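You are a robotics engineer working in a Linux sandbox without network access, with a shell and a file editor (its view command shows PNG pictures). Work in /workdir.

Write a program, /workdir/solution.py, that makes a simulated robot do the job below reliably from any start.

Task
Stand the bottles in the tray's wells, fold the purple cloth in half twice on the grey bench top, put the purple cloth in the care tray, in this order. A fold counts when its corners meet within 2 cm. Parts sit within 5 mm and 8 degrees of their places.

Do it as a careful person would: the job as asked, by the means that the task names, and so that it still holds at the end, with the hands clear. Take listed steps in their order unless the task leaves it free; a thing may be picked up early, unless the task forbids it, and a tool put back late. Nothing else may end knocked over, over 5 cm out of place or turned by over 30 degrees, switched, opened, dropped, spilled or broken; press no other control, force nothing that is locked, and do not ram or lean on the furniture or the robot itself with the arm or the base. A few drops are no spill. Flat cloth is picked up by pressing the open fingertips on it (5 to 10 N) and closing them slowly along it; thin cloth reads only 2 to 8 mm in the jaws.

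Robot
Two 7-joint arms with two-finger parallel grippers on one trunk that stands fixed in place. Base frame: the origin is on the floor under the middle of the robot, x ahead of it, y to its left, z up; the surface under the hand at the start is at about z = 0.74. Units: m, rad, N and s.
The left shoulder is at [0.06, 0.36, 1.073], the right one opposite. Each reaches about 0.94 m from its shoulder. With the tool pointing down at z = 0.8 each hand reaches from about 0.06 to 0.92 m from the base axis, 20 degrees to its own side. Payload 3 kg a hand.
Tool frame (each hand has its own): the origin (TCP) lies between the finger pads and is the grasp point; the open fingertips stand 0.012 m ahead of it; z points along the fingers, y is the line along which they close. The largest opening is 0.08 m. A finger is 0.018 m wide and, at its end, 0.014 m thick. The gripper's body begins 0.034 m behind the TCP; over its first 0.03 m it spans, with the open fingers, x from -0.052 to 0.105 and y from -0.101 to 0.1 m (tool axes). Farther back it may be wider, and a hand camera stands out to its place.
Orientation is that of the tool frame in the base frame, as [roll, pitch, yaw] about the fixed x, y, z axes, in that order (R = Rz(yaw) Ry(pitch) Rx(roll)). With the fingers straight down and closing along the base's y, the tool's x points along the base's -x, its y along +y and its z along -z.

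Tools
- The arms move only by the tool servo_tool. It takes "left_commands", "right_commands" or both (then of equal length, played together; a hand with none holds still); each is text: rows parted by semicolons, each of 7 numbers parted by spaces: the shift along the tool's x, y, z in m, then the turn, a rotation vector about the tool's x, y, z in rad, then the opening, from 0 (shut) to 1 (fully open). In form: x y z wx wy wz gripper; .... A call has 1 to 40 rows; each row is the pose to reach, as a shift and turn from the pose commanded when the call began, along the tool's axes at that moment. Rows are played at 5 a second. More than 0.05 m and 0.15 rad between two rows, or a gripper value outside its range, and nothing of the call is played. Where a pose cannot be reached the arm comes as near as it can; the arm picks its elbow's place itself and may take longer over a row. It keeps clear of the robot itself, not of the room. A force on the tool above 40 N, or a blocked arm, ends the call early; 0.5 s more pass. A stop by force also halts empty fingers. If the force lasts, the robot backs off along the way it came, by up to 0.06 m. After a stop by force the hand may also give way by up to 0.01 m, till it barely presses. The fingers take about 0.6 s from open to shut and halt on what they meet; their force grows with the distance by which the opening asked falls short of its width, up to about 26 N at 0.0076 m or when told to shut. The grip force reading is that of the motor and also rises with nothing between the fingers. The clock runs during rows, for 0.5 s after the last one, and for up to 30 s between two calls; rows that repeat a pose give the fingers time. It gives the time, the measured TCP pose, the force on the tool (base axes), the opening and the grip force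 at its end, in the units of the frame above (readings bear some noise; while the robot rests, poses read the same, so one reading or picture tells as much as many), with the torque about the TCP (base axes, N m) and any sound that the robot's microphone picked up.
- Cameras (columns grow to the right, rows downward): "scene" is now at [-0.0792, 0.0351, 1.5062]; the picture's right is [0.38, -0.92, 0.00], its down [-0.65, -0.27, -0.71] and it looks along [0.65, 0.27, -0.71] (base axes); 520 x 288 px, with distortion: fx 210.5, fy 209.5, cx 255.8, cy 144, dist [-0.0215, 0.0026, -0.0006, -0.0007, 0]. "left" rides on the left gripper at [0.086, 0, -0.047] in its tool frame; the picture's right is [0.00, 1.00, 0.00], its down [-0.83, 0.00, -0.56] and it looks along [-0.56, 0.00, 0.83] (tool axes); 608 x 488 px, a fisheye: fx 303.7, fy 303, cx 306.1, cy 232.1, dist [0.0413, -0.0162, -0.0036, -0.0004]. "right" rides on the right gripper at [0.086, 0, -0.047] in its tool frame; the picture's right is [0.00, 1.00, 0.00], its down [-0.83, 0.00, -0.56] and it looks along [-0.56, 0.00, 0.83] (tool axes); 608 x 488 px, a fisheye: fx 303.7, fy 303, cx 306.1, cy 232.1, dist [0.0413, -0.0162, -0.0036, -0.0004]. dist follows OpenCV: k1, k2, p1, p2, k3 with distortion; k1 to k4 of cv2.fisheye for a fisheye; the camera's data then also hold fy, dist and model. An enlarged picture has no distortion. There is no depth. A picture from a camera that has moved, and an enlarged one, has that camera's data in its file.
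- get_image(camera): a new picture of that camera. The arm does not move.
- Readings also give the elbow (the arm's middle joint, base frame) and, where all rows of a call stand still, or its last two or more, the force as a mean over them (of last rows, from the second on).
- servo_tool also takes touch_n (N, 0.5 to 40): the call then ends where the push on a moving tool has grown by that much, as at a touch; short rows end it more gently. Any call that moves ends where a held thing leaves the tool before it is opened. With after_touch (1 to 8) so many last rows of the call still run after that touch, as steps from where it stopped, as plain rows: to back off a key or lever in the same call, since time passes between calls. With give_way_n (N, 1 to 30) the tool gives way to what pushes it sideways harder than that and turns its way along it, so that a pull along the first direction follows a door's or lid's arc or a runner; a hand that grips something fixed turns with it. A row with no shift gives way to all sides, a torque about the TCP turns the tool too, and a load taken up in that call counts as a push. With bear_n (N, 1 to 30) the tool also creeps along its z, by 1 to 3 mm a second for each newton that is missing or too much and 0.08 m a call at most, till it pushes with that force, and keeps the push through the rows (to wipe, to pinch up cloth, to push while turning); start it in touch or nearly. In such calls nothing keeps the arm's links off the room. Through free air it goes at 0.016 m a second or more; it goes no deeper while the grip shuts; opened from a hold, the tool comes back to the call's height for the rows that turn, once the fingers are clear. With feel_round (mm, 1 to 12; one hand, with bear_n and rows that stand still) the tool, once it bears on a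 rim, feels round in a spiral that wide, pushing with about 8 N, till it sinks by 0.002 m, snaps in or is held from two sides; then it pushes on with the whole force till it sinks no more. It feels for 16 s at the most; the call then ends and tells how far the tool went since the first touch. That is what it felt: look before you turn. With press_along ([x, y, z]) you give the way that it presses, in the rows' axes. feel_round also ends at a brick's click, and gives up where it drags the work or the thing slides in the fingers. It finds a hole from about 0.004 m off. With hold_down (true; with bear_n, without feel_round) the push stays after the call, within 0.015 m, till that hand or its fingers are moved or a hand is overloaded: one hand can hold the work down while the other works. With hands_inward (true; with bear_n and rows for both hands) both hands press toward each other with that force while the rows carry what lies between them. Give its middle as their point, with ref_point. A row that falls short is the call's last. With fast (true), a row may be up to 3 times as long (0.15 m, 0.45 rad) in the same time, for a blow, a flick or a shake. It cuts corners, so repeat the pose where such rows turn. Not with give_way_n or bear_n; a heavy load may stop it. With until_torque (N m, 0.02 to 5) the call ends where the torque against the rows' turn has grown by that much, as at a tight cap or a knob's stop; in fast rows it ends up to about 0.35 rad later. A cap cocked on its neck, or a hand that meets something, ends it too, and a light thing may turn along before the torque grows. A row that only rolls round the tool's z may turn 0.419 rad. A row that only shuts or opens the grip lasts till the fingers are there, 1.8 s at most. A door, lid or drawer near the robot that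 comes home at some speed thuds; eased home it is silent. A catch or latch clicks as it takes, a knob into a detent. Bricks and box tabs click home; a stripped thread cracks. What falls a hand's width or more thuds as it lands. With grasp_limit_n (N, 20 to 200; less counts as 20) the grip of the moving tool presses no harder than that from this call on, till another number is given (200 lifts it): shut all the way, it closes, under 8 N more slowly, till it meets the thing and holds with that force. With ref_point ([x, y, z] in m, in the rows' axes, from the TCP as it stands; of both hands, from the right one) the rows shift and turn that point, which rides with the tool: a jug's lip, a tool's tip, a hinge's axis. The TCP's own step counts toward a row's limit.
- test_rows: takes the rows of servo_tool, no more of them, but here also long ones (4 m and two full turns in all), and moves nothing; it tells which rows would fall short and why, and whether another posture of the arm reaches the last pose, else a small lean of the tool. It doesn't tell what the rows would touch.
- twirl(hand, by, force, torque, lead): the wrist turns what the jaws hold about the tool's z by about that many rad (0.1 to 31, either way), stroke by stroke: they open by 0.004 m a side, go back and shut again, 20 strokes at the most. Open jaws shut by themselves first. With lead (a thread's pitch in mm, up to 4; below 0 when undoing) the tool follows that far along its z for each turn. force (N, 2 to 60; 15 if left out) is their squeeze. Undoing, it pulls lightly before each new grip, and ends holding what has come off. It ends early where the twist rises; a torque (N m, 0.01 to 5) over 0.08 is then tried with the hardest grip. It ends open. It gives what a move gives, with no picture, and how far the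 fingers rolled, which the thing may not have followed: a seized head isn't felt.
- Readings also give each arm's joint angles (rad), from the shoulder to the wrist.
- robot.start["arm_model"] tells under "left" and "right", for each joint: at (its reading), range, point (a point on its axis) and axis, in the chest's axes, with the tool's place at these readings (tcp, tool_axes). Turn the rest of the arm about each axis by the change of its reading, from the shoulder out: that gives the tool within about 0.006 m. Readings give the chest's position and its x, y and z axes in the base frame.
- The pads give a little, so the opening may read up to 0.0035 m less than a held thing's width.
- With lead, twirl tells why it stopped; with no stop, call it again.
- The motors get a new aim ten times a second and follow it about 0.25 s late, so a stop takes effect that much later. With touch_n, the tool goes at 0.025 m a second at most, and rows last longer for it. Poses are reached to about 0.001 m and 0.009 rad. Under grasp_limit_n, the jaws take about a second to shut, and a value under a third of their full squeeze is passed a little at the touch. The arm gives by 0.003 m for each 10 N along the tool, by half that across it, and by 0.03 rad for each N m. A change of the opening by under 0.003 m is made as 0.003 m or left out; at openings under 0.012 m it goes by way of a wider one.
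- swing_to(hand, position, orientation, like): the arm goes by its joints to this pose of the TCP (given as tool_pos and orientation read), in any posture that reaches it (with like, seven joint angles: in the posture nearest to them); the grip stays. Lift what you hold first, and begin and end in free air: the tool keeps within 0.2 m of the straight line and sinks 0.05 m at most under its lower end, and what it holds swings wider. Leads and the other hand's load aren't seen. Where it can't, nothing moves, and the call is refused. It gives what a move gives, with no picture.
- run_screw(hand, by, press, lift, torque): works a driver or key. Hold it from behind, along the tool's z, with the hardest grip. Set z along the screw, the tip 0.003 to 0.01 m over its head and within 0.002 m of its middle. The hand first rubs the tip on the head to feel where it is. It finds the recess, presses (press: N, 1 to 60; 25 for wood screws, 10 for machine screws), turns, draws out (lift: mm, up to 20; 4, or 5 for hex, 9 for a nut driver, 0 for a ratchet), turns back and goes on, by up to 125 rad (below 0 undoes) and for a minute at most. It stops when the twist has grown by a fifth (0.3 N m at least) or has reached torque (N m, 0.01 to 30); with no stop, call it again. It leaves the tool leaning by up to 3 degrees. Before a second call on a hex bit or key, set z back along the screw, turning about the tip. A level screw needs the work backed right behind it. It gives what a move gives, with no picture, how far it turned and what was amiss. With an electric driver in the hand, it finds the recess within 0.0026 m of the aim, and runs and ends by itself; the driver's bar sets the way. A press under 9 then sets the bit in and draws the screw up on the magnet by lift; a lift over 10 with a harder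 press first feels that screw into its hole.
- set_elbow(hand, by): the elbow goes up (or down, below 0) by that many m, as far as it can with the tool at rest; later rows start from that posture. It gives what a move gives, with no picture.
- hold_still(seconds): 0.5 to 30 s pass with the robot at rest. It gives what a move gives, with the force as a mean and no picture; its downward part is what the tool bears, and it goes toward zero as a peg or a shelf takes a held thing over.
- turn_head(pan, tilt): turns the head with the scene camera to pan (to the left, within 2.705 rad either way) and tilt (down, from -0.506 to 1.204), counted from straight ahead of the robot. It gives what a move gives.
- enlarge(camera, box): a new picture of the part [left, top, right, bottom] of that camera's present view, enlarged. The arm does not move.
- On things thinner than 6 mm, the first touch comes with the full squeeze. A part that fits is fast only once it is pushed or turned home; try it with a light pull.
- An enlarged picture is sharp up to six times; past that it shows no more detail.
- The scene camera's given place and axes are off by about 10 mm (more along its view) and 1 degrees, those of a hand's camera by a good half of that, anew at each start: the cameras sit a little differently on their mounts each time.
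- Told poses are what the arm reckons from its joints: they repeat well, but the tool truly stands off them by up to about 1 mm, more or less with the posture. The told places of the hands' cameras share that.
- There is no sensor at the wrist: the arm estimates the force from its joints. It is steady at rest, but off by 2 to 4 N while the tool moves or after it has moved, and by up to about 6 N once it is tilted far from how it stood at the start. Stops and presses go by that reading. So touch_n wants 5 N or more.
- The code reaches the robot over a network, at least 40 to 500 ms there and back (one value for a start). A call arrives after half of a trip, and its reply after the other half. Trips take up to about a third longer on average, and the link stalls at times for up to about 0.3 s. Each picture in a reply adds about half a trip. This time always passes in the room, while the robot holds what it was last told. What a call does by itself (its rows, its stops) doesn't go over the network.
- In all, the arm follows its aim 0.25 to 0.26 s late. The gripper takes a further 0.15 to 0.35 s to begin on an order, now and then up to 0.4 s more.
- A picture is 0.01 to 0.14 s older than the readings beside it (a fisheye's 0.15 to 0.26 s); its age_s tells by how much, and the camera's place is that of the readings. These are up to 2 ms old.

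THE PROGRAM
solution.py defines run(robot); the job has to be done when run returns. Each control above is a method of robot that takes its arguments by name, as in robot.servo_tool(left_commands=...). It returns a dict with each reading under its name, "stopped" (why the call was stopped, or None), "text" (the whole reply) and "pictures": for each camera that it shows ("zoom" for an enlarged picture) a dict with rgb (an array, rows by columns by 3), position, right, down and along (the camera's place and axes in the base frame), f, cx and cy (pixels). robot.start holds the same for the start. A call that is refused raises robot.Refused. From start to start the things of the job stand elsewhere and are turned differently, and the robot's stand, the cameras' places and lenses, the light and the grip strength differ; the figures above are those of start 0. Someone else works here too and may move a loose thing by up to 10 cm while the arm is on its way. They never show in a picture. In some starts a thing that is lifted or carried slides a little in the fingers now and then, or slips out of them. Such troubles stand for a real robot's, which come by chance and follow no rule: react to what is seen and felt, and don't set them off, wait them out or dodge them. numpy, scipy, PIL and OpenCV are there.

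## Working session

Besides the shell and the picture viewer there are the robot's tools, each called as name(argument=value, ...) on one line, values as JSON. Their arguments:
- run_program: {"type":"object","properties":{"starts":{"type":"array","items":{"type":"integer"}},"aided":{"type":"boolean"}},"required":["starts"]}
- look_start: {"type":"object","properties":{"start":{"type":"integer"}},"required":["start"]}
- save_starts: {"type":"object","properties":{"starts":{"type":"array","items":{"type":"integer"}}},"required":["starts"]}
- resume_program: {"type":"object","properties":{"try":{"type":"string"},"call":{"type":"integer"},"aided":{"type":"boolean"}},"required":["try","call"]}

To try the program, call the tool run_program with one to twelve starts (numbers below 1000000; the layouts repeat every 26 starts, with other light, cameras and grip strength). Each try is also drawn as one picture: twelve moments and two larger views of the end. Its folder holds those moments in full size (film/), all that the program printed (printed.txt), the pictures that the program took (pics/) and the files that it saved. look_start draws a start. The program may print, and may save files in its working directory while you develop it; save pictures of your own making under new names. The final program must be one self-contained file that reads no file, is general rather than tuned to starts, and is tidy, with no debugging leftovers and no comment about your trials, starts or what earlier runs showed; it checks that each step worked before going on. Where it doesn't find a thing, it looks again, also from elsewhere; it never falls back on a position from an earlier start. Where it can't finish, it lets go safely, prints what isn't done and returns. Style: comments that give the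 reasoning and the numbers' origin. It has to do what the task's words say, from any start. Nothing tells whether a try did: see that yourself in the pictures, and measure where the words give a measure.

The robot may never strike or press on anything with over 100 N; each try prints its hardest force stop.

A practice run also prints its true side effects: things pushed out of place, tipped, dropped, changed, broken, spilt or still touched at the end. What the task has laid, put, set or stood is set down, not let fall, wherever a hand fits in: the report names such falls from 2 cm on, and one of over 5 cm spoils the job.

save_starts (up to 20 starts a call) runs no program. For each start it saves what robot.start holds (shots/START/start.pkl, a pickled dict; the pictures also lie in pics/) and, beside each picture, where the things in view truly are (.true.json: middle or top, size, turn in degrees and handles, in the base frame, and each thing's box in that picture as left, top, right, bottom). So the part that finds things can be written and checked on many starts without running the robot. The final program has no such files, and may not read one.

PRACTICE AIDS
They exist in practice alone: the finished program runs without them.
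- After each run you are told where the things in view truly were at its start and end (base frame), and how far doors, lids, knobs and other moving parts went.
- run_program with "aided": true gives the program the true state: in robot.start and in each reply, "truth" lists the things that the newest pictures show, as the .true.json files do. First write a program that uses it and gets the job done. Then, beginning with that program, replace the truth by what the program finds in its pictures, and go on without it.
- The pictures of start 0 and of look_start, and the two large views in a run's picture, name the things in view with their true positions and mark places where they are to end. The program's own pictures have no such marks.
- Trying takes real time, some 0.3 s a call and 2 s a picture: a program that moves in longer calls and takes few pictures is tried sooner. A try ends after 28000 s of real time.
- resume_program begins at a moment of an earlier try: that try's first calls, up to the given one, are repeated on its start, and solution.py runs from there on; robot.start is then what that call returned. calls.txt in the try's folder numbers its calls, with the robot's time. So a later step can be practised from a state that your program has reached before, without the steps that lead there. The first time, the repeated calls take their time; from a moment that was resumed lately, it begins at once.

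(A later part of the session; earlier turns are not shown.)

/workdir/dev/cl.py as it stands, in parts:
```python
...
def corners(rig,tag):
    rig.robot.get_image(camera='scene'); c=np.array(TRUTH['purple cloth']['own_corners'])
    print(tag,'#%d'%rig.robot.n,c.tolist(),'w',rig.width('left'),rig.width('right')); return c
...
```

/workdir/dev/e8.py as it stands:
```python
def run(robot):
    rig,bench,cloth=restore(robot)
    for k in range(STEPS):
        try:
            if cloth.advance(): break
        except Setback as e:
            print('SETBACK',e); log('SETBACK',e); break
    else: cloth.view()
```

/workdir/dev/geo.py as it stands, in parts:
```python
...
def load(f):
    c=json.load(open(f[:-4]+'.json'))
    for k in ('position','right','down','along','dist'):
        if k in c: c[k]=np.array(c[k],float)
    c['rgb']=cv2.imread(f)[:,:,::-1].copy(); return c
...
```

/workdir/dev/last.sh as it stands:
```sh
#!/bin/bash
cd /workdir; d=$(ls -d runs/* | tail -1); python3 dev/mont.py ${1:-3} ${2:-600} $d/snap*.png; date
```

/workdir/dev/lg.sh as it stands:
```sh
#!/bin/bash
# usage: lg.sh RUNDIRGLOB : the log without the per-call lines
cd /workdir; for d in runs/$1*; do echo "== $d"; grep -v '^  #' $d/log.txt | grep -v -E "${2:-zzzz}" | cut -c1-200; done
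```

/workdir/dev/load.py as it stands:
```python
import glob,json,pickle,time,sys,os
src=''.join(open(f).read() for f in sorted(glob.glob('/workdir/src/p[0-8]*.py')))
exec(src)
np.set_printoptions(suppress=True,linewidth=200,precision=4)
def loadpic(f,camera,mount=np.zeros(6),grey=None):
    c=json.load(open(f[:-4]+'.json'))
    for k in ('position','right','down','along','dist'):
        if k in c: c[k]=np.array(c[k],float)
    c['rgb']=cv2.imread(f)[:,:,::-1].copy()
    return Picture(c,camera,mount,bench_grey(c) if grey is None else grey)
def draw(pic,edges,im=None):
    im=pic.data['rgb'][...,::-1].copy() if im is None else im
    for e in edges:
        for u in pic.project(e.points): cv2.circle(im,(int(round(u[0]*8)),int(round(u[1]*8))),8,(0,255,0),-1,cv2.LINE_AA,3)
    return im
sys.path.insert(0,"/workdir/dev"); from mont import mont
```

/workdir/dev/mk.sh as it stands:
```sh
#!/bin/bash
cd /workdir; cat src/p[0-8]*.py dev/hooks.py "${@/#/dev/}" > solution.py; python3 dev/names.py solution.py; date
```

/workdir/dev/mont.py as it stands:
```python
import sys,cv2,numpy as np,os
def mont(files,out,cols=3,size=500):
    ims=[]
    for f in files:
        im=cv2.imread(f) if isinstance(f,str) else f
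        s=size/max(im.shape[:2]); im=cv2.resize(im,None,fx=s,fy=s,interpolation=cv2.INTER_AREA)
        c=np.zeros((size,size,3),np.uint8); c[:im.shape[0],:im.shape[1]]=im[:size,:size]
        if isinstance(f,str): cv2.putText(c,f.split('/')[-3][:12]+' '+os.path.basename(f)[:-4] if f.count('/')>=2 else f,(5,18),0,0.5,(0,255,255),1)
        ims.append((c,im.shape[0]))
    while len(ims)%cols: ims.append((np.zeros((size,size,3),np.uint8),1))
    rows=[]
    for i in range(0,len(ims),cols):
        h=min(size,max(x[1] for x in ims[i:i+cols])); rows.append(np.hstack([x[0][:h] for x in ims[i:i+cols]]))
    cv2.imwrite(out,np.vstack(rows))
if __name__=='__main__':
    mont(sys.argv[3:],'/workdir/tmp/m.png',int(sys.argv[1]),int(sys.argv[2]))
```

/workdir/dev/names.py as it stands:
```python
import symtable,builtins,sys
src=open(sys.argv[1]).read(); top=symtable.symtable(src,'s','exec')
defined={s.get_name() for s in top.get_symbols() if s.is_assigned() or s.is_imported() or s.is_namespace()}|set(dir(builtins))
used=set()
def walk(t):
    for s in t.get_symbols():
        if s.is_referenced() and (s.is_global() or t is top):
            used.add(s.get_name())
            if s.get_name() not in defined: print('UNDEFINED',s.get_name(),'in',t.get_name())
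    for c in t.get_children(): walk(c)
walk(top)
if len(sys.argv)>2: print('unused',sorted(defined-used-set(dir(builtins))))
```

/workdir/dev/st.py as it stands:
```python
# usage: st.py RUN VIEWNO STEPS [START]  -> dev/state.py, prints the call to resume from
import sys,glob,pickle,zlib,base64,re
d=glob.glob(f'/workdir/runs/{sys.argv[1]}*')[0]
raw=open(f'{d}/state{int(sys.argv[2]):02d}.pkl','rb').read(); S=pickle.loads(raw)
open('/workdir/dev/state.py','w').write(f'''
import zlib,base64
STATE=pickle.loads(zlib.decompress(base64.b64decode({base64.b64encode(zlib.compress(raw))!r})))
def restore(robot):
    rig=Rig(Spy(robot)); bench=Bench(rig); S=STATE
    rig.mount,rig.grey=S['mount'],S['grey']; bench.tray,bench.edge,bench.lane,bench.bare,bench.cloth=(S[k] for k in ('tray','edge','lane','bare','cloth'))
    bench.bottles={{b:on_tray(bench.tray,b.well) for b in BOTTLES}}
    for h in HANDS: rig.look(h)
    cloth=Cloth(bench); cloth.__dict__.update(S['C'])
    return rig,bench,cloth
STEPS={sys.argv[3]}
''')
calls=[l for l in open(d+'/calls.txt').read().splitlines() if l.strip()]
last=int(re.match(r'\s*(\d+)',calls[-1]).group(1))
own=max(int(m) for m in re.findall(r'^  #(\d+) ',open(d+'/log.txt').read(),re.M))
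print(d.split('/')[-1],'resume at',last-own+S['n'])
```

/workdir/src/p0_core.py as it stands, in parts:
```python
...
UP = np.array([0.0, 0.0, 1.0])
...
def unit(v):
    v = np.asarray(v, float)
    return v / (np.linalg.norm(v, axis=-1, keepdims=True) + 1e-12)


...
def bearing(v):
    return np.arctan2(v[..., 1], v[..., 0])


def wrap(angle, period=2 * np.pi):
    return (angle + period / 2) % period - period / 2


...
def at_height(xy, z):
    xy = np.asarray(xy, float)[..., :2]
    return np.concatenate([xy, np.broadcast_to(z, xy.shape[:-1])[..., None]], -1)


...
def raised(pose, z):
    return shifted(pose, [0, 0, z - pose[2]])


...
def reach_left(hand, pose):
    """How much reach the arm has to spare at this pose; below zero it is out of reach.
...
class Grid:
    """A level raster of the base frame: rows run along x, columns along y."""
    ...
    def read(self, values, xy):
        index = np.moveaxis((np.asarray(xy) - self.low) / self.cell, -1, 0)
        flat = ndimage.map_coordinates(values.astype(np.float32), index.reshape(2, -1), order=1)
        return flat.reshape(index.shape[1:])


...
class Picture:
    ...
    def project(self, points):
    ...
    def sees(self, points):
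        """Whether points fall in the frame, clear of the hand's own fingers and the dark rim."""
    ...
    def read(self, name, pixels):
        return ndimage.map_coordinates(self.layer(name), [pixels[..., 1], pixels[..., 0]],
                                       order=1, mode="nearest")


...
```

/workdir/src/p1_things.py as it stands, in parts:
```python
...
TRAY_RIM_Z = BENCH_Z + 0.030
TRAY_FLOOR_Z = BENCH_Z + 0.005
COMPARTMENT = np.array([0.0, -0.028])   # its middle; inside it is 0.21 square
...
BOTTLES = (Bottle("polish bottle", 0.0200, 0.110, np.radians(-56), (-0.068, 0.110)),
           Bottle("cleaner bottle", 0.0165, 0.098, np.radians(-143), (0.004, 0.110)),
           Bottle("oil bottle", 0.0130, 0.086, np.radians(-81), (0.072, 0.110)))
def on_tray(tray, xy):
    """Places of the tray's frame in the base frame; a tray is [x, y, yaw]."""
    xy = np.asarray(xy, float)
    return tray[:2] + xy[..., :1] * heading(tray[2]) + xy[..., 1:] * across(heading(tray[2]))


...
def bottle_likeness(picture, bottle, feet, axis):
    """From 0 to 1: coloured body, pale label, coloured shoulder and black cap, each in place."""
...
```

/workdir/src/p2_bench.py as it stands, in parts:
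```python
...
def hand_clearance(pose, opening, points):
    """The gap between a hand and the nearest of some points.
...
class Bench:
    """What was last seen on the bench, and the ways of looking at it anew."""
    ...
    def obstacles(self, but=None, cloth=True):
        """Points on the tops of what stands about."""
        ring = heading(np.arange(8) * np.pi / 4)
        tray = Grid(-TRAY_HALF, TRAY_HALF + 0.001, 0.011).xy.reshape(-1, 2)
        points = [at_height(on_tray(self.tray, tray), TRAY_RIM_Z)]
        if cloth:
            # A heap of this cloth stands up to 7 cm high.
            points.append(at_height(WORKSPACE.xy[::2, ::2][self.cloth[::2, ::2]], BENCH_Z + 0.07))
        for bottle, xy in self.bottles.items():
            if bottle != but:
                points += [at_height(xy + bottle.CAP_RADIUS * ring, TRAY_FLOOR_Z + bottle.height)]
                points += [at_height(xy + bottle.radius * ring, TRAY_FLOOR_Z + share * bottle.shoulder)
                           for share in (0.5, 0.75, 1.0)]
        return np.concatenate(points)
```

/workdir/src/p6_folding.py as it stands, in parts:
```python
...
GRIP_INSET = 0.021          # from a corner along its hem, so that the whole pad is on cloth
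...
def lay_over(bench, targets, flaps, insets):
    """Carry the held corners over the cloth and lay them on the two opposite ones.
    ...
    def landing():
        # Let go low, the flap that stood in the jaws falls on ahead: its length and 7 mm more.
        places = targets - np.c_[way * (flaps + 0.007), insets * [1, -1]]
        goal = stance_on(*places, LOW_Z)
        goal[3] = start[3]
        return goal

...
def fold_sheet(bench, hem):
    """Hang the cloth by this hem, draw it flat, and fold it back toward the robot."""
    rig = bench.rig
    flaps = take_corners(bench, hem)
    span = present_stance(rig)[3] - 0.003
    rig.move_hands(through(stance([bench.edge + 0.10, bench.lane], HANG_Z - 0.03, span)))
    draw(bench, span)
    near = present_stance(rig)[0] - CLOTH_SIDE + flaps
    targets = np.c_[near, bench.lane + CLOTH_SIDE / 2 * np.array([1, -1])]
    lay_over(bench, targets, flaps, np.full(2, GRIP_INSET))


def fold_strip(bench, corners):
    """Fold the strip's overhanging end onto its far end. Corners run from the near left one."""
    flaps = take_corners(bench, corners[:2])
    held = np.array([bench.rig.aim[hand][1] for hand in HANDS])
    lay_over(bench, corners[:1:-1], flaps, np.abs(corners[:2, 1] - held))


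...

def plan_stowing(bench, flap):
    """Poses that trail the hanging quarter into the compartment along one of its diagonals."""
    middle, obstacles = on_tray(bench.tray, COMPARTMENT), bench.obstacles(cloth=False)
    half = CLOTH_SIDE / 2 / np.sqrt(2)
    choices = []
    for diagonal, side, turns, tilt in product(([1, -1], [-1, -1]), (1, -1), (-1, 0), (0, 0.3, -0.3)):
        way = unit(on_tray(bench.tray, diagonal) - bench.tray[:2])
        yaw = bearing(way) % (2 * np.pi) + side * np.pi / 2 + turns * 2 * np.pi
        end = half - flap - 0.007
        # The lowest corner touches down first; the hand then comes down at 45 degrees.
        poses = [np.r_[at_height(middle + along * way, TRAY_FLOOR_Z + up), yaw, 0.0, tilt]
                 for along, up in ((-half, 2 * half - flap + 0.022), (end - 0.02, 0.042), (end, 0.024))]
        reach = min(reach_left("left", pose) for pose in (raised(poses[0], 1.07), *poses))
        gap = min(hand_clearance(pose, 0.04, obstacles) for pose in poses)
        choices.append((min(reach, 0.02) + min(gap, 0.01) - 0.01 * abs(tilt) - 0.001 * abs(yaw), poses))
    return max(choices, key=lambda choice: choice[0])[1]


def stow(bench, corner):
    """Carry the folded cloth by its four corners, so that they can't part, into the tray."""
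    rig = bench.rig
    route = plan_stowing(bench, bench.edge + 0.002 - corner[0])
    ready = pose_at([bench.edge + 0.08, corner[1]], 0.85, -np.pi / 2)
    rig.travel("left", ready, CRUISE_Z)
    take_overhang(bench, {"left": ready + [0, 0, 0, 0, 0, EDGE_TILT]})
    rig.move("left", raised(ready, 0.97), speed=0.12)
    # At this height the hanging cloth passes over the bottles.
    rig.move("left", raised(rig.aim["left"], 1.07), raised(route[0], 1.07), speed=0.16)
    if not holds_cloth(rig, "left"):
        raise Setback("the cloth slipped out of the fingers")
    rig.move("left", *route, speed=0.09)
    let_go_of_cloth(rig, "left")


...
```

View /workdir/tmp/m.png

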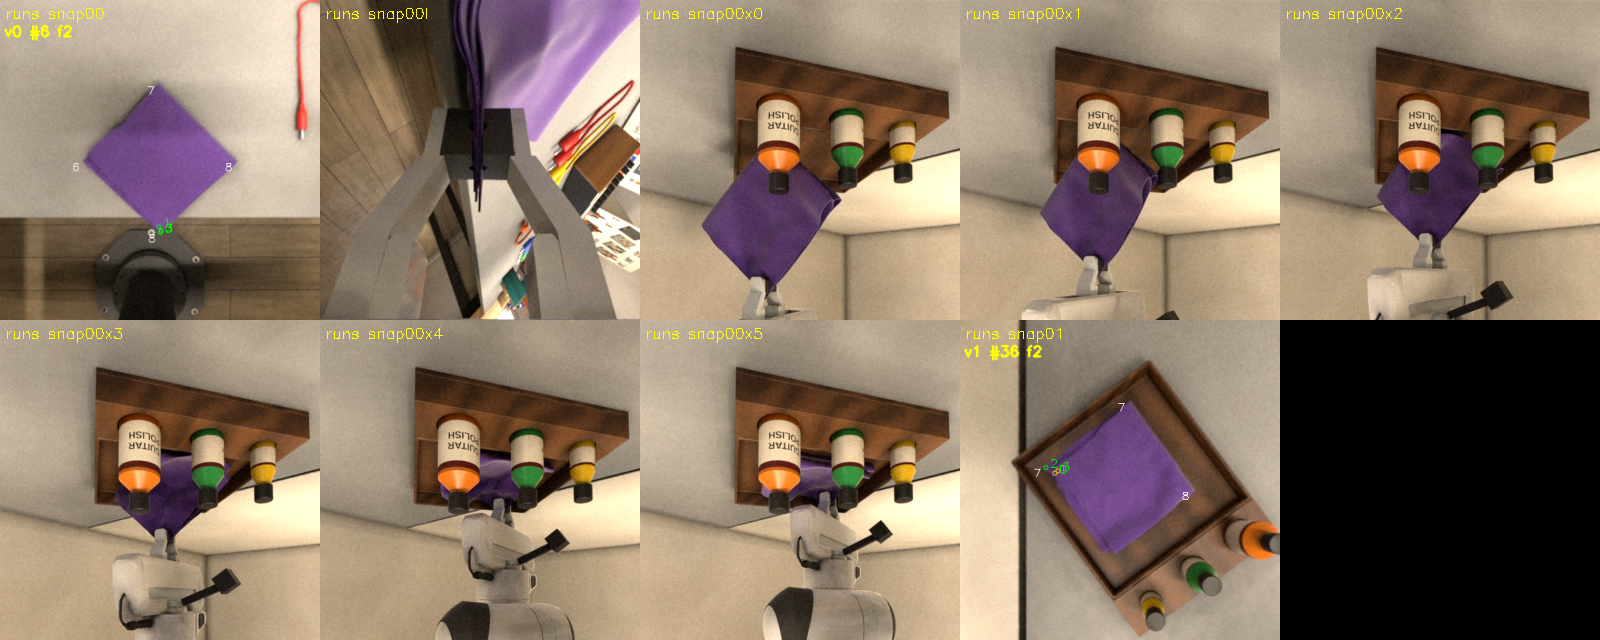

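```bash
cd /workdir && python3 - <<'E'
p='src/p6_folding.py'; s=open(p).read()
a=s.index('def plan_stowing'); b=s.index('def stow(')
s=s[:a]+'''def plan_stowing(bench, flap):
    """Poses that trail the hanging quarter into the compartment along one of its diagonals.

    It is best laid the same face up and with the fingers tilted as they took it: bent any
    other way, the clamped layers shift on each other. The hand leads away from the bottles.
    """
    middle, obstacles = on_tray(bench.tray, COMPARTMENT), bench.obstacles(cloth=False)
    half = 0.108                # of the quarter's diagonal
    choices = []
    for diagonal, face, turns, (tilt, height), lean in product(
            ([1, -1], [-1, -1]), (1, -1), (-1, 0), ((0.45, 0.044), (0.3, 0.032), (0.0, 0.03)),
            (0.0, 0.25, -0.25)):
        way = unit(on_tray(bench.tray, diagonal) - bench.tray[:2])
        yaw = bearing(way) % (2 * np.pi) + face * np.pi / 2 + turns * 2 * np.pi
        end = half - flap - 0.4 * height
        # The lowest corner touches down with the hand under way, so that it can't tuck under.
        poses = [np.r_[at_height(middle + along * way, TRAY_FLOOR_Z + up), yaw, lean, face * share * tilt]
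                 for along, up, share in ((-half - 0.005, 2 * half + 0.005, 0.0),
                                          (end - 0.02, height + 0.016, 1.0), (end, height, 1.0))]
        reach = min(reach_left("left", pose) for pose in (raised(poses[0], 1.07), *poses))
        gap = min(hand_clearance(pose, 0.03, obstacles) for pose in poses)
        liking = face + tilt - 2 * abs(lean) - 0.05 * abs(yaw)
        choices.append((min(reach - 0.005, gap - 0.002, 0) + 0.001 * liking, poses))
    return max(choices, key=lambda choice: choice[0])[1]


'''+s[b:]
open(p,'w').write(s)
p='src/p2_bench.py'; s=open(p).read()
s=s.replace('''        points = [at_height(on_tray(self.tray, tray), TRAY_RIM_Z)]
''','''        solid = np.abs(tray - COMPARTMENT).max(1) > 0.10
        points = [at_height(on_tray(self.tray, tray[solid]), TRAY_RIM_Z)]
''')
open(p,'w').write(s)
E
cat > dev/t4.py <<'E'
exec(open('/workdir/dev/load.py').read())
import json,glob
for s in range(26):
    f=glob.glob(f'/workdir/shots/{s}/pics/*.true.json')
    T={}
    for g in f:
        d=json.load(open(g)); d=d if isinstance(d,list) else d.get('things',d)
        for t in d: T[t['name']]=t
    if 'care tray' not in T: print(s,'no tray'); continue
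    t=T['care tray']; 
    b=Bench(None); b.tray=np.r_[t['middle'][:2],np.radians([v for k,v in t.items() if 'turn' in k][0])]
    b.bottles={k:on_tray(b.tray,k.well) for k in BOTTLES}
    r=plan_stowing(b,0.023); ob=b.obstacles(cloth=False)
    way=bearing(r[2][:2]-r[0][:2]); face=np.sign(wrap(r[0][3]-way))
    print(s,np.round(b.tray,2),'face',face,'yaw %.2f lean %.2f tilt %.2f'%tuple(r[2][3:]),'reach %.3f gap %.3f'%(min(reach_left('left',p) for p in r),min(hand_clearance(p,0.03,ob) for p in r)))
E
python3 dev/t4.py
```

```text
Traceback (most recent call last):
  File "/workdir/dev/t4.py", line 11, in <module>
    b=Bench(None); b.tray=np.r_[t['middle'][:2],np.radians([v for k,v in t.items() if 'turn' in k][0])]
                                ~^^^^^^^^^^
KeyError: 'middle'
```

```bash
cd /workdir && cat dev/load.py | cut -c1-200; ls shots | tr '\n' ' '; python3 -c "
import json;d=json.load(open('shots/0/pics/'+[f for f in __import__('os').listdir('shots/0/pics') if 'scene.true' in f][0]));print(str(d)[:700])"
```

```text
import glob,json,pickle,time,sys,os
src=''.join(open(f).read() for f in sorted(glob.glob('/workdir/src/p[0-8]*.py')))
exec(src)
np.set_printoptions(suppress=True,linewidth=200,precision=4)
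def loadpic(f,camera,mount=np.zeros(6),grey=None):
    c=json.load(open(f[:-4]+'.json'))
    for k in ('position','right','down','along','dist'):
        if k in c: c[k]=np.array(c[k],float)
    c['rgb']=cv2.imread(f)[:,:,::-1].copy()
    return Picture(c,camera,mount,bench_grey(c) if grey is None else grey)
def draw(pic,edges,im=None):
    im=pic.data['rgb'][...,::-1].copy() if im is None else im
    for e in edges:
        for u in pic.project(e.points): cv2.circle(im,(int(round(u[0]*8)),int(round(u[1]*8))),8,(0,255,0),-1,cv2.LINE_AA,3)
    return im
sys.path.insert(0,"/workdir/dev"); from mont import mont
0 1 10 11 12 13 14 15 16 17 18 19 2 20 21 22 23 24 25 26 27 28 29 3 30 31 4 5 6 7 8 9 {'time_s': 0.0, 'things': [{'name': 'care tray', 'centre': [0.67, 0.457, 0.755], 'size': [0.22, 0.276, 0.03], 'yaw': 95.0, 'tilt': 0, 'foot_top_z': [0.74, 0.77], 'box': [206, 108, 263, 153]}, {'name': 'polish bottle', 'centre': [0.634, -0.049, 0.795], 'size': [0.04, 0.04, 0.11], 'yaw': 98.0, 'tilt': 0, 'foot_top_z': [0.74, 0.85], 'box': [326, 147, 340, 167]}, {'name': 'cleaner bottle', 'centre': [0.615, 0.041, 0.789], 'size': [0.033, 0.033, 0.098], 'yaw': 89.0, 'tilt': 0, 'foot_top_z': [0.74, 0.838], 'box': [308, 146, 318, 163]}, {'name': 'oil bottle', 'centre': [0.692, -0.035, 0.783], 'size': [0.026, 0.026, 0.086], 'yaw': 64.0, 'tilt': 0, 'foot_top_z': [0.74, 0.826], 'box': [327, 141, 337, 
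```

```bash
cd /workdir && cat >> dev/load.py <<'E'
def truth_of(s):
    T={}
    for g in glob.glob(f'/workdir/shots/{s}/pics/*.true.json'):
        for t in json.load(open(g))['things']: T.setdefault(t['name'],t)
    return T
E
cat > dev/t4.py <<'E'
exec(open('/workdir/dev/load.py').read())
for s in range(26):
    T=truth_of(s)
    if 'care tray' not in T: print(s,'no tray'); continue
    t=T['care tray']; 
    b=Bench(None); b.tray=np.r_[t['centre'][:2],np.radians(t['yaw'])]
    b.bottles={k:on_tray(b.tray,k.well) for k in BOTTLES}
    r=plan_stowing(b,0.023); ob=b.obstacles(cloth=False)
    way=bearing(r[2][:2]-r[0][:2]); face=np.sign(wrap(r[0][3]-way))
    print(s,np.round(b.tray,2),'face',face,'yaw %.2f lean %.2f tilt %.2f'%tuple(r[2][3:]),'reach %.3f gap %.3f'%(min(reach_left('left',p) for p in r),min(hand_clearance(p,0.03,ob) for p in r)))
E
python3 dev/t4.py
```

```text
0 [0.67 0.46 1.66] face 1.0 yaw 0.87 lean 0.00 tilt 0.45 reach 0.021 gap 0.013
1 [0.69 0.41 1.69] face 1.0 yaw 0.91 lean 0.00 tilt 0.30 reach 0.019 gap 0.016
2 [ 0.58  0.42 -2.22] face 1.0 yaw -1.43 lean 0.00 tilt 0.45 reach 0.165 gap 0.013
3 [0.75 0.31 1.52] face 1.0 yaw 0.73 lean 0.00 tilt 0.00 reach 0.012 gap 0.020
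4 [0.58 0.48 0.8 ] face 1.0 yaw 0.02 lean 0.00 tilt 0.45 reach 0.197 gap 0.013
5 [0.69 0.42 3.12] face 1.0 yaw -2.37 lean 0.00 tilt 0.45 reach 0.070 gap 0.013
6 [0.78 0.43 2.67] face 1.0 yaw -2.83 lean -0.25 tilt 0.45 reach 0.025 gap 0.012
7 [0.67 0.38 2.11] face 1.0 yaw 1.33 lean 0.00 tilt 0.30 reach 0.018 gap 0.016
8 [ 0.6   0.41 -0.12] face 1.0 yaw 0.66 lean 0.00 tilt 0.45 reach 0.136 gap 0.013
9 [ 0.53  0.39 -3.11] face 1.0 yaw -2.32 lean 0.00 tilt 0.45 reach 0.111 gap 0.013
10 [0.62 0.48 3.11] face 1.0 yaw -2.39 lean 0.00 tilt 0.45 reach 0.078 gap 0.013
11 [0.6  0.37 2.2 ] face 1.0 yaw 1.41 lean 0.00 tilt 0.45 reach 0.049 gap 0.013
12 [ 0.6   0.38 -0.86] face 1.0 yaw -0.07 lean 0.00 tilt 0.45 reach 0.235 gap 0.013
13 [0.63 0.36 1.48] face 1.0 yaw 0.70 lean 0.00 tilt 0.45 reach 0.069 gap 0.013
14 [ 0.56  0.35 -1.8 ] face 1.0 yaw -1.01 lean 0.00 tilt 0.45 reach 0.210 gap 0.013
15 [0.6  0.36 1.97] face 1.0 yaw 1.19 lean 0.00 tilt 0.45 reach 0.067 gap 0.013
16 [ 0.6   0.43 -2.58] face 1.0 yaw -1.80 lean 0.00 tilt 0.45 reach 0.141 gap 0.013
17 [ 0.73  0.61 -2.97] face 1.0 yaw -2.18 lean -0.25 tilt 0.45 reach 0.036 gap 0.012
18 [0.64 0.43 2.37] face 1.0 yaw 1.59 lean 0.00 tilt 0.45 reach 0.015 gap 0.013
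19 [ 0.66  0.35 -0.05] face 1.0 yaw 0.73 lean 0.00 tilt 0.45 reach 0.060 gap 0.013
20 [0.61 0.38 2.43] face 1.0 yaw 1.64 lean 0.00 tilt 0.45 reach 0.017 gap 0.013
21 [ 0.68  0.43 -2.32] face 1.0 yaw -1.54 lean 0.00 tilt 0.45 reach 0.064 gap 0.013
22 [0.67 0.44 0.17] face 1.0 yaw -0.61 lean 0.00 tilt 0.45 reach 0.083 gap 0.013
23 [0.6  0.4  1.83] face 1.0 yaw 1.05 lean 0.00 tilt 0.45 reach 0.072 gap 0.013
24 [0.61 0.4  1.88] face 1.0 yaw 1.10 lean 0.00 tilt 0.45 reach 0.063 gap 0.013
25 [ 0.62  0.49 -3.11] face 1.0 yaw -2.32 lean 0.00 tilt 0.45 reach 0.089 gap 0.013
```

```bash
cd /workdir && python3 dev/st.py 050 2 1; dev/mk.sh h2.py state.py e8.py
```

```text
050_start11 resume at 297
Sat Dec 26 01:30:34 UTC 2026
```

resume_program(try="050_start11", call=297, aided=true)

```text
start 11: the program ran to its end; ended at 513 s after 23 calls; force stops 0; side effects: none; picture: runs/052_start11/film.png
truly, at the start (base frame, m): care tray middle [0.597, 0.374, 0.755], turned 126.0 degrees; polish bottle middle [0.794, -0.14, 0.795], turned -57.0 degrees; cleaner bottle middle [0.403, -0.096, 0.789], turned -129.0 degrees; oil bottle middle [0.697, -0.316, 0.783], turned -111.0 degrees; purple cloth middle [0.626, 0.109, 0.757], its own corners [[0.556, 0.133, 0.741], [0.53, 0.069, 0.743], [0.661, 0.13, 0.762], [0.576, 0.18, 0.741]], 24% lying open; grey bench top top [0.699, -0.467, 0.74], turned -90.0 degrees; tray top [0.619, 0.391, 0.745], turned 126.0 degrees; red lead middle [0.581, -0.245, 0.743]; yellow lead middle [0.58, -0.33, 0.743]; red plug middle [0.481, -0.225, 0.746], turned -90.0 degrees; red plug middle [0.481, -0.265, 0.746], turned -90.0 degrees; yellow plug middle [0.481, -0.31, 0.746], turned -90.0 degrees; yellow plug middle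 [0.481, -0.35, 0.746], turned -90.0 degrees; orange plug middle [0.48, -0.46, 0.746], turned -180.0 degrees; modular synthesizer middle [0.62, -0.535, 0.772], turned -90.0 degrees; orange plug middle [0.44, -0.46, 0.746], turned -180.0 degrees
truly, at the end (base frame, m): care tray middle [0.597, 0.374, 0.755], turned 126.0 degrees; polish bottle middle [0.548, 0.254, 0.8], turned -62.0 degrees; cleaner bottle middle [0.505, 0.313, 0.794], turned -140.0 degrees; oil bottle middle [0.466, 0.366, 0.788], turned -126.0 degrees; purple cloth middle [0.623, 0.392, 0.749], its own corners [[0.724, 0.379, 0.747], [0.712, 0.376, 0.748], [0.718, 0.378, 0.753], [0.727, 0.382, 0.746]], 26% lying open; tray top [0.619, 0.391, 0.745], turned 126.0 degrees; orange plug middle [0.44, -0.46, 0.746], turned -180.0 degrees; orange plug middle [0.48, -0.46, 0.746], turned -180.0 degrees; yellow plug middle [0.481, -0.35, 0.746], turned -90.0 degrees; orange lead middle [0.46, -0.56, 0.743]; yellow plug middle [0.481, -0.31, 0.746], turned -90.0 degrees; modular synthesizer middle [0.62, -0.535, 0.772], turned -90.0 degrees; red plug middle [0.481, -0.265, 0.746], turned -90.0 degrees; yellow lead middle [0.58, -0.33, 0.743]; red plug middle [0.481, -0.225, 0.746], turned -90.0 degrees; red lead middle [0.581, -0.245, 0.743]
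```

```bash
cd /workdir && dev/lg.sh 052; grep '^  #' runs/052*/log.txt | tail -12 | cut -c1-150; dev/last.sh 3 400
```

```text
== runs/052_start11
VIEW v0 #6 f2 t=473 area 0.27 rect 151 x 156 fill 0.96 [[329,-32,-3],[337,-30,2],[331,-33,8],[329,-32,-4]] gaps 10 9 12 1 11 10
TOOK [([ 0.342, -0.031,  0.774])] [0.003] [[334,-31,46],[338,-30,40],[334,-33,47],[335,-32,43]] gaps 7 9 4 3 2 5
LETGO [([0.685, 0.381, 0.79 ])] [0.003] [[691,381,63],[687,377,57],[691,380,65],[691,384,61]] gaps 8 9 6 4 2 9
stow ([ 0.329 -0.031]) -> None
VIEW v1 #23 f2 t=513 area 0.28 rect 156 x 162 fill 0.94 [[724,379,7],[712,376,8],[718,378,13],[727,382,6]] gaps 12 8 12 4 9 16
  #13 get_image scene
  #14 enlarge left
  #15 t=491.8 l p=[0.4307, -0.0318, 0.9707] F=[-0.1, -0.1, -0.3] w=0.003 q=[1.1, 0.1, -0.3, 2.2, 0.0, 0.8, -0.8]   
  #16 t=499.1 l p=[0.5063, 0.4081, 1.0708] F=[1.1, 1.1, 0.4] w=0.003 q=[0.4, -0.3, -0.5, 2.4, -0.2, 1.1, 1.5]   
  #17 t=505.3 l p=[0.6846, 0.3813, 0.7898] F=[-0.5, 1.0, -0.3] w=0.003 q=[0.3, 0.9, -0.4, 1.4, 0.2, 1.3, 1.3]   
  #18 get_image scene
  #19 t=506.9 l p=[0.6846, 0.3812, 0.7899] F=[-0.5, 1.0, -0.3] w=0.0403 q=[0.3, 0.9, -0.4, 1.4, 0.2, 1.3, 1.3]   
  #20 t=508.7 l p=[0.6854, 0.3814, 0.8701] F=[-0.3, 0.5, 0.6] w=0.0403 q=[0.3, 0.8, -0.4, 1.4, 0.2, 1.4, 1.3]   
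  #21 t=512.8 l p=[0.6404, 0.3912, 1.0331] F=[0.9, -1.0, -0.7] w=0.0403 q=[0.2, 0.3, -0.3, 1.7, 0.1, 1.4, -0.1]   
  #21 t=512.8 r p=[0.42, -0.4498, 1.0999] F=[1.1, -0.9, 0.7] w=0.0802 q=[-0.1, -0.6, -0.1, 2.6, -0.1, 1.2, -0.2]   
  #22 enlarge left
  #23 get_image scene
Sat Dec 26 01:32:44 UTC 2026
```

View /workdir/tmp/m.png

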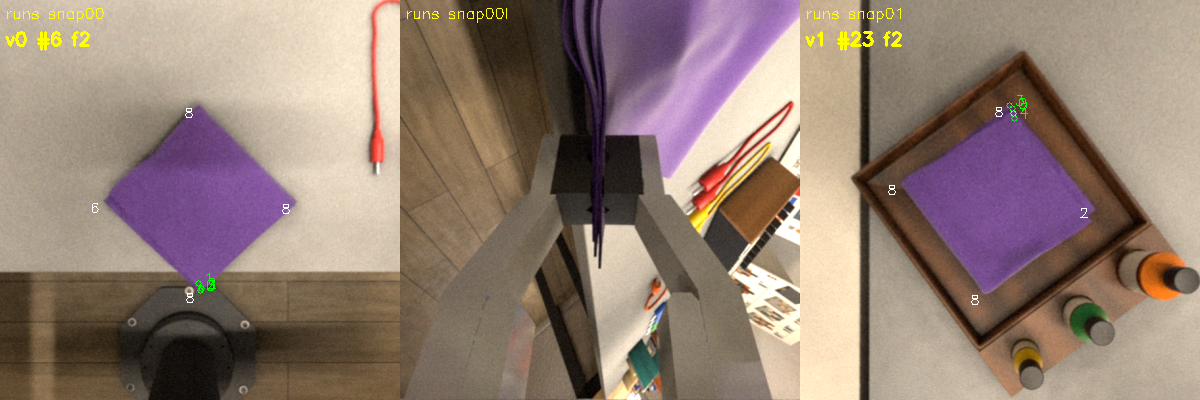

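```bash
cd /workdir && python3 - <<'E'
p='src/p6_folding.py'; s=open(p).read()
s=s.replace('''        # Let go low, the flap that stood in the jaws falls on ahead: its length and 7 mm more.
        places = targets - np.c_[way * (flaps + 0.007), insets * [1, -1]]''','''        places = targets - np.c_[way * flaps, insets * [1, -1]]''')
s=s.replace('''    lay_over(bench, targets, flaps, np.full(2, GRIP_INSET))''','''    # Let go low, the flap that stood in the jaws falls on ahead: its length and 6 mm more.
    lay_over(bench, targets, flaps + 0.006, np.full(2, GRIP_INSET))''')
s=s.replace('''    lay_over(bench, corners[:1:-1], flaps, np.abs(corners[:2, 1] - held))''','''    # This end is laid 3 mm too far: going into the tray, the upper layers slip back by 6.
    lay_over(bench, corners[:1:-1], flaps + 0.001, np.abs(corners[:2, 1] - held))''')
open(p,'w').write(s)
E
ls -d runs/008*; for d in runs/008*; do echo "== $d"; cat $d/printed.txt | cut -c1-150 | head -12; done; grep -n -B14 -A1 'slipped' runs/008_start*/log.txt | grep -v 'enlarge\|get_image' | cut -c1-175 | head -70
```

```text
runs/008_start0
runs/008_start1
runs/008_start11
runs/008_start17
runs/008_start21
runs/008_start3
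== runs/008_start0
oil bottle stopped in row 6 (left hand): the held thing left the tool; the commanded pose is now the measured one
oil bottle the oil bottle is nowhere to be seen
oil bottle the oil bottle is nowhere to be seen
oil bottle the oil bottle is nowhere to be seen
oil bottle the oil bottle is nowhere to be seen
state {'left': [-0.0002, 0.0096, -0.0005, -0.0008, 0.0012, -0.0042], 'right': [0.0038, 0.0022, -0.0031, 0.0007, 0.0057, -0.0065]} [0.6701, 0.4558, 1.6
== runs/008_start1
state {'left': [0.0036, -0.0064, -0.0043, -0.0115, -0.0102, -0.0076], 'right': [0.0043, -0.0, 0.0035, -0.0005, 0.0002, -0.0093]} [0.6899, 0.4086, 1.69
== runs/008_start11
polish bottle stopped in row 7 (right hand): the held thing left the tool; the commanded pose is now the measured one
oil bottle stopped in row 5 (right hand): the held thing left the tool; the commanded pose is now the measured one
oil bottle stopped in row 4 (right hand): the held thing left the tool; the commanded pose is now the measured one
state {'left': [0.004, 0.0015, 0.0112, 0.0033, -0.0002, -0.0032], 'right': [-0.0026, 0.0018, -0.0013, -0.007, -0.0024, -0.0086]} [0.5963, 0.3746, 2.20
== runs/008_start17
polish bottle the polish bottle is nowhere to be seen
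polish bottle the polish bottle is nowhere to be seen
polish bottle the polish bottle is nowhere to be seen
polish bottle the polish bottle is nowhere to be seen
polish bottle the polish bottle is nowhere to be seen
oil bottle the tray is not where it was seen
oil bottle the oil bottle is not where it was seen
state {'left': [-0.0026, -0.0013, 0.0051, 0.006, -0.003, 0.004], 'right': [0.0027, 0.0021, 0.0069, -0.0002, 0.0012, -0.0066]} [0.7269, 0.6123, 3.3134]
== runs/008_start21
cleaner bottle the tray is not where it was seen
cleaner bottle the cleaner bottle is nowhere to be seen
cleaner bottle the cleaner bottle is nowhere to be seen
cleaner bottle the cleaner bottle is nowhere to be seen
cleaner bottle the cleaner bottle is nowhere to be seen
oil bottle the tray is not where it was seen
oil bottle the oil bottle is nowhere to be seen
oil bottle the oil bottle is nowhere to be seen
oil bottle the oil bottle is nowhere to be seen
state {'left': [-0.0016, 0.0017, 0.0045, -0.0043, 0.0116, -0.0049], 'right': [0.003, 0.0084, -0.0118, -0.004, -0.0086, -0.0061]} [0.6772, 0.4359, 3.95
== runs/008_start3
oil bottle stopped in row 9 (left hand): the held thing left the tool; the commanded pose is now the measured one
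oil bottle the oil bottle is nowhere to be seen
oil bottle the oil bottle is nowhere to be seen
oil bottle the oil bottle is nowhere to be seen
oil bottle the oil bottle is nowhere to be seen
state {'left': [-0.0024, 0.0025, -0.0098, 0.0086, 0.0088, 0.0074], 'right': [-0.0034, 0.009, 0.0116, 0.0086, -0.004, -0.0056]} [0.7455, 0.3129, 1.5203
```

```bash
cd /workdir && for s in 0 3 11; do echo "== $s"; grep -B3 'left the tool' runs/008_start$s/log.txt | grep -v 'enlarge\|get_image' | cut -c1-150; done | head -50; python3 - <<'E'
exec(open('/workdir/dev/load.py').read())
for s in range(26):
    T=truth_of(s)
    print(s,*[(k[:3],T[k]['centre'][:2]) for k in ('care tray','polish bottle','cleaner bottle','oil bottle','purple cloth') if k in T and 'centre' in T[k]])
E
```

```text
== 0
  #72 t=128.4 l p=[0.6923, -0.0355, 0.8183] F=[0.0, 1.0, -1.1] w=0.0443   
  #73 t=129.5 l p=[0.6935, -0.0353, 0.8195] F=[-0.1, -0.5, -1.2] w=0.0443   
  #74 t=131.1 l p=[0.6934, -0.0352, 0.8194] F=[-0.1, -0.5, -1.1] w=0.0192   
  #75 t=133.0 l p=[0.6891, -0.0228, 0.9498] F=[-0.1, 0.5, -0.7] w=0.0  stopped in row 6 (left hand): the held thing left the tool; the commanded pose 
SETBACK stopped in row 6 (left hand): the held thing left the tool; the commanded pose is now the measured one
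== 3
  #71 t=118.3 l p=[0.7042, -0.0044, 0.8191] F=[-1.3, -0.4, 0.5] w=0.0444   
  #72 t=119.2 l p=[0.705, -0.0044, 0.8192] F=[-1.1, -0.6, 0.1] w=0.0444   
  #73 t=120.6 l p=[0.7049, -0.0043, 0.8191] F=[-1.1, -0.4, 0.0] w=0.019   
  #74 t=123.2 l p=[0.6891, 0.0886, 0.9498] F=[-0.3, 0.6, 0.0] w=0.0  stopped in row 9 (left hand): the held thing left the tool; the commanded pose is
SETBACK stopped in row 9 (left hand): the held thing left the tool; the commanded pose is now the measured one
== 11
  #32 t=55.0 r p=[0.7945, -0.1401, 0.843] F=[0.9, -0.1, -0.2] w=0.0441   
  #33 t=56.0 r p=[0.7942, -0.1388, 0.843] F=[1.0, -0.3, -0.1] w=0.0441   
  #34 t=57.8 r p=[0.7935, -0.1392, 0.8425] F=[1.0, -0.5, 0.0] w=0.0194   
  #35 t=59.7 r p=[0.6717, -0.0565, 0.8682] F=[0.6, 0.7, -0.7] w=0.0  stopped in row 7 (right hand): the held thing left the tool; the commanded pose i
SETBACK stopped in row 7 (right hand): the held thing left the tool; the commanded pose is now the measured one
--
  #85 t=134.8 r p=[0.6968, -0.3148, 0.8189] F=[1.9, 1.4, 0.1] w=0.0441   
  #86 t=135.8 r p=[0.6974, -0.3134, 0.8187] F=[1.4, 1.3, 0.3] w=0.0441   
  #87 t=137.2 r p=[0.6974, -0.3135, 0.8187] F=[1.6, 1.1, 0.2] w=0.0194   
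  #88 t=138.5 r p=[0.6431, -0.2301, 0.846] F=[1.7, -0.9, -1.1] w=0.0  stopped in row 5 (right hand): the held thing left the tool; the commanded pose 
SETBACK stopped in row 5 (right hand): the held thing left the tool; the commanded pose is now the measured one
--
fit_bottle (oil, [ 0.6787 -0.2841]) -> ([ 0.6794 -0.2844], 0.7727)
  #98 t=152.5 r p=[0.6797, -0.2841, 0.8185] F=[1.4, 0.7, 0.4] w=0.0445   
  #99 t=153.9 r p=[0.6796, -0.2842, 0.8186] F=[1.4, 0.6, 0.4] w=0.0194   
  #100 t=155.2 r p=[0.6381, -0.2238, 0.8436] F=[2.1, -0.6, -1.8] w=0.0  stopped in row 4 (right hand): the held thing left the tool; the commanded pos
SETBACK stopped in row 4 (right hand): the held thing left the tool; the commanded pose is now the measured one
0 ('car', [0.67, 0.457]) ('pol', [0.634, -0.049]) ('cle', [0.615, 0.041]) ('oil', [0.692, -0.035]) ('pur', [0.588, 0.246])
1 ('car', [0.689, 0.408]) ('pol', [0.607, -0.142]) ('cle', [0.737, -0.103]) ('oil', [0.544, 0.225]) ('pur', [0.702, 0.105])
2 ('car', [0.577, 0.421]) ('pol', [0.745, 0.028]) ('cle', [0.469, 0.166]) ('oil', [0.515, -0.054]) ('pur', [0.554, 0.091])
3 ('car', [0.746, 0.313]) ('pol', [0.476, -0.16]) ('cle', [0.638, -0.03]) ('oil', [0.704, -0.005]) ('pur', [0.55, 0.069])
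4 ('car', [0.582, 0.48]) ('pol', [0.729, -0.015]) ('cle', [0.568, -0.065]) ('oil', [0.543, 0.0]) ('pur', [0.604, 0.191])
5 ('car', [0.691, 0.418]) ('pol', [0.51, -0.094]) ('cle', [0.626, -0.078]) ('oil', [0.633, -0.197]) ('pur', [0.642, 0.095])
6 ('car', [0.784, 0.434]) ('pol', [0.553, 0.056]) ('cle', [0.704, -0.104]) ('oil', [0.666, 0.043]) ('pur', [0.728, 0.154])
7 ('car', [0.669, 0.377]) ('pol', [0.595, -0.158]) ('cle', [0.803, -0.143]) ('oil', [0.812, 0.0]) ('pur', [0.624, 0.105])
8 ('car', [0.601, 0.406]) ('pol', [0.44, -0.143]) ('cle', [0.544, -0.14]) ('oil', [0.342, 0.063]) ('pur', [0.601, 0.074])
9 ('car', [0.534, 0.387]) ('pol', [0.636, -0.074]) ('cle', [0.877, -0.048]) ('oil', [0.571, -0.078]) ('pur', [0.658, 0.113])
10 ('car', [0.622, 0.476]) ('pol', [0.69, -0.098]) ('cle', [0.478, -0.072]) ('oil', [0.843, 0.002]) ('pur', [0.621, 0.142])
11 ('car', [0.597, 0.374]) ('pol', [0.794, -0.14]) ('cle', [0.403, -0.096]) ('oil', [0.697, -0.316]) ('pur', [0.626, 0.109])
12 ('car', [0.603, 0.379]) ('pol', [0.755, -0.209]) ('cle', [0.639, -0.128]) ('oil', [0.793, -0.038]) ('pur', [0.654, 0.091])
13 ('car', [0.63, 0.359]) ('pol', [0.634, -0.175]) ('cle', [0.401, -0.099]) ('oil', [0.581, -0.111]) ('pur', [0.606, 0.112])
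14 ('car', [0.556, 0.352]) ('pol', [0.499, -0.058]) ('cle', [0.814, -0.129]) ('oil', [0.682, -0.057]) ('pur', [0.575, 0.121])
15 ('car', [0.596, 0.356]) ('pol', [0.49, -0.051]) ('cle', [0.793, 0.027]) ('oil', [0.691, -0.169]) ('pur', [0.554, 0.091])
16 ('car', [0.599, 0.427]) ('pol', [0.486, -0.13]) ('cle', [0.647, -0.068]) ('oil', [0.736, 0.112]) ('pur', [0.545, 0.129])
17 ('car', [0.727, 0.613]) ('pol', [0.892, -0.002]) ('cle', [0.777, -0.142]) ('oil', [0.68, -0.038]) ('pur', [0.688, 0.253])
18 ('car', [0.639, 0.429]) ('pol', [0.634, -0.099]) ('cle', [0.842, -0.013]) ('oil', [0.525, 0.013]) ('pur', [0.545, 0.116])
19 ('car', [0.659, 0.353]) ('pol', [0.733, -0.132]) ('cle', [0.796, -0.195]) ('oil', [0.652, -0.105]) ('pur', [0.674, 0.065])
20 ('car', [0.61, 0.382]) ('pol', [0.649, -0.102]) ('cle', [0.584, -0.007]) ('oil', [0.737, -0.028]) ('pur', [0.694, 0.134])
21 ('car', [0.677, 0.434]) ('pol', [0.819, -0.222]) ('cle', [0.68, -0.098]) ('oil', [0.798, -0.091]) ('pur', [0.722, 0.074])
22 ('car', [0.672, 0.44]) ('pol', [0.783, -0.156]) ('cle', [0.86, -0.039]) ('oil', [0.783, -0.073]) ('pur', [0.657, 0.085])
23 ('car', [0.602, 0.398]) ('pol', [0.535, -0.075]) ('cle', [0.467, -0.114]) ('oil', [0.818, -0.013]) ('pur', [0.612, 0.162])
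24 ('car', [0.608, 0.404]) ('pol', [0.494, -0.088]) ('cle', [0.657, -0.049]) ('oil', [0.753, -0.101]) ('pur', [0.64, 0.088])
25 ('car', [0.624, 0.49]) ('pol', [0.464, -0.1]) ('cle', [0.705, -0.025]) ('oil', [0.373, -0.042]) ('pur', [0.592, 0.118])
```

```bash
cd /workdir && ls runs/008_start17/pics | grep -v json | head -30 | tr '\n' ' '; grep -n 'get_image' runs/008_start17/log.txt | head -14 | tr '\n' ' '; python3 - <<'E'
exec(open('/workdir/dev/load.py').read())
print([ (s,truth_of(s)['purple cloth'].get('size')) for s in range(26)])
E
```

```text
000_left.png 000_right.png 000_scene.png 002_left.png 003_right.png 006_left.png 007_zoom.png 011_zoom.png 013_zoom.png 016_zoom.png 018_zoom.png 022_zoom.png 025_zoom.png 027_zoom.png 030_left.png 031_right.png 033_left.png 034_right.png 037_left.png 038_right.png 042_left.png 043_right.png 045_left.png 046_right.png 049_left.png 050_right.png 054_left.png 055_right.png 057_left.png 058_right.png 3:  #2 get_image left 4:  #3 get_image right 7:  #5 get_image left 29:  #24 get_image left 30:  #25 get_image right 33:  #27 get_image left 34:  #28 get_image right 37:  #30 get_image left 38:  #31 get_image right 44:  #34 get_image left 45:  #35 get_image right 48:  #37 get_image left 49:  #38 get_image right 52:  #40 get_image left [(0, None), (1, None), (2, None), (3, None), (4, None), (5, None), (6, None), (7, None), (8, None), (9, None), (10, None), (11, None), (12, None), (13, None), (14, None), (15, None), (16, None), (17, None), (18, None), (19, None), (20, None), (21, None), (22, None), (23, None), (24, None), (25, None)]
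```

```bash
cd /workdir && python3 - <<'E'
exec(open('/workdir/dev/load.py').read())
d='runs/008_start17/pics/'
M={'left':np.array([-0.0026, -0.0013, 0.0051, 0.006, -0.003, 0.004]),'right':np.array([0.0027, 0.0021, 0.0069, -0.0002, 0.0012, -0.0066])}
G={h:loadpic(d+f,h).grey for h,f in (('left','002_left.png'),('right','003_right.png'))}
ims=[]
b=BOTTLES[0]; foot=np.array([0.892,-0.002,0.74])
for f in ('030_left','031_right','033_left','034_right','037_left','038_right'):
    h=f[4:]; p=loadpic(d+f+'.png',h,M[h],G[h])
    g=at_height(Grid(foot[:2]-0.02,foot[:2]+0.02,0.004).xy,0.74)
    print(f,p.position,p.sees(foot),p.sees(foot+0.11*UP),bottle_likeness(p,b,g,UP).max().round(2),p.project(foot))
    im=p.data['rgb'][...,::-1].copy(); u=p.project(foot).astype(int); cv2.circle(im,tuple(u),12,(0,255,0),1); ims.append(cv2.resize(im,(456,366)))
cv2.imwrite('tmp/m.png',np.vstack([np.hstack(ims[::2]),np.hstack(ims[1::2])]))
print(truth_of(3)['purple cloth'])
E
```

```text
030_left [0.2963 0.3741 1.1577] False False 0.0 [209.3948 340.2861]
031_right [ 0.2995 -0.1721  1.1586] False False 0.0 [326.5451 330.7553]
033_left [0.588  0.4167 1.1619] False False 0.0 [369.5429 314.2519]
034_right [ 0.5054 -0.2851  1.1629] True False 0.0 [221.7971 295.4548]
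037_left [0.489  0.1707 1.2146] False False 0.0 [148.7067 310.3648]
038_right [ 0.4866 -0.2962  1.2153] False False 0.0 [443.0631 350.4451]
{'name': 'purple cloth', 'centre': [0.55, 0.069, 0.756], 'corners': [[0.444, 0.05, 0.741], [0.6, 0.006, 0.759], [0.658, 0.074, 0.752], [0.512, 0.186, 0.742]], 'top_z': 0.786, 'own_corners': [[0.444, 0.05, 0.741], [0.5, -0.019, 0.741], [0.631, 0.099, 0.741], [0.512, 0.186, 0.742]], 'lies_open': 0.27, 'box': [246, 141, 287, 175]}
```

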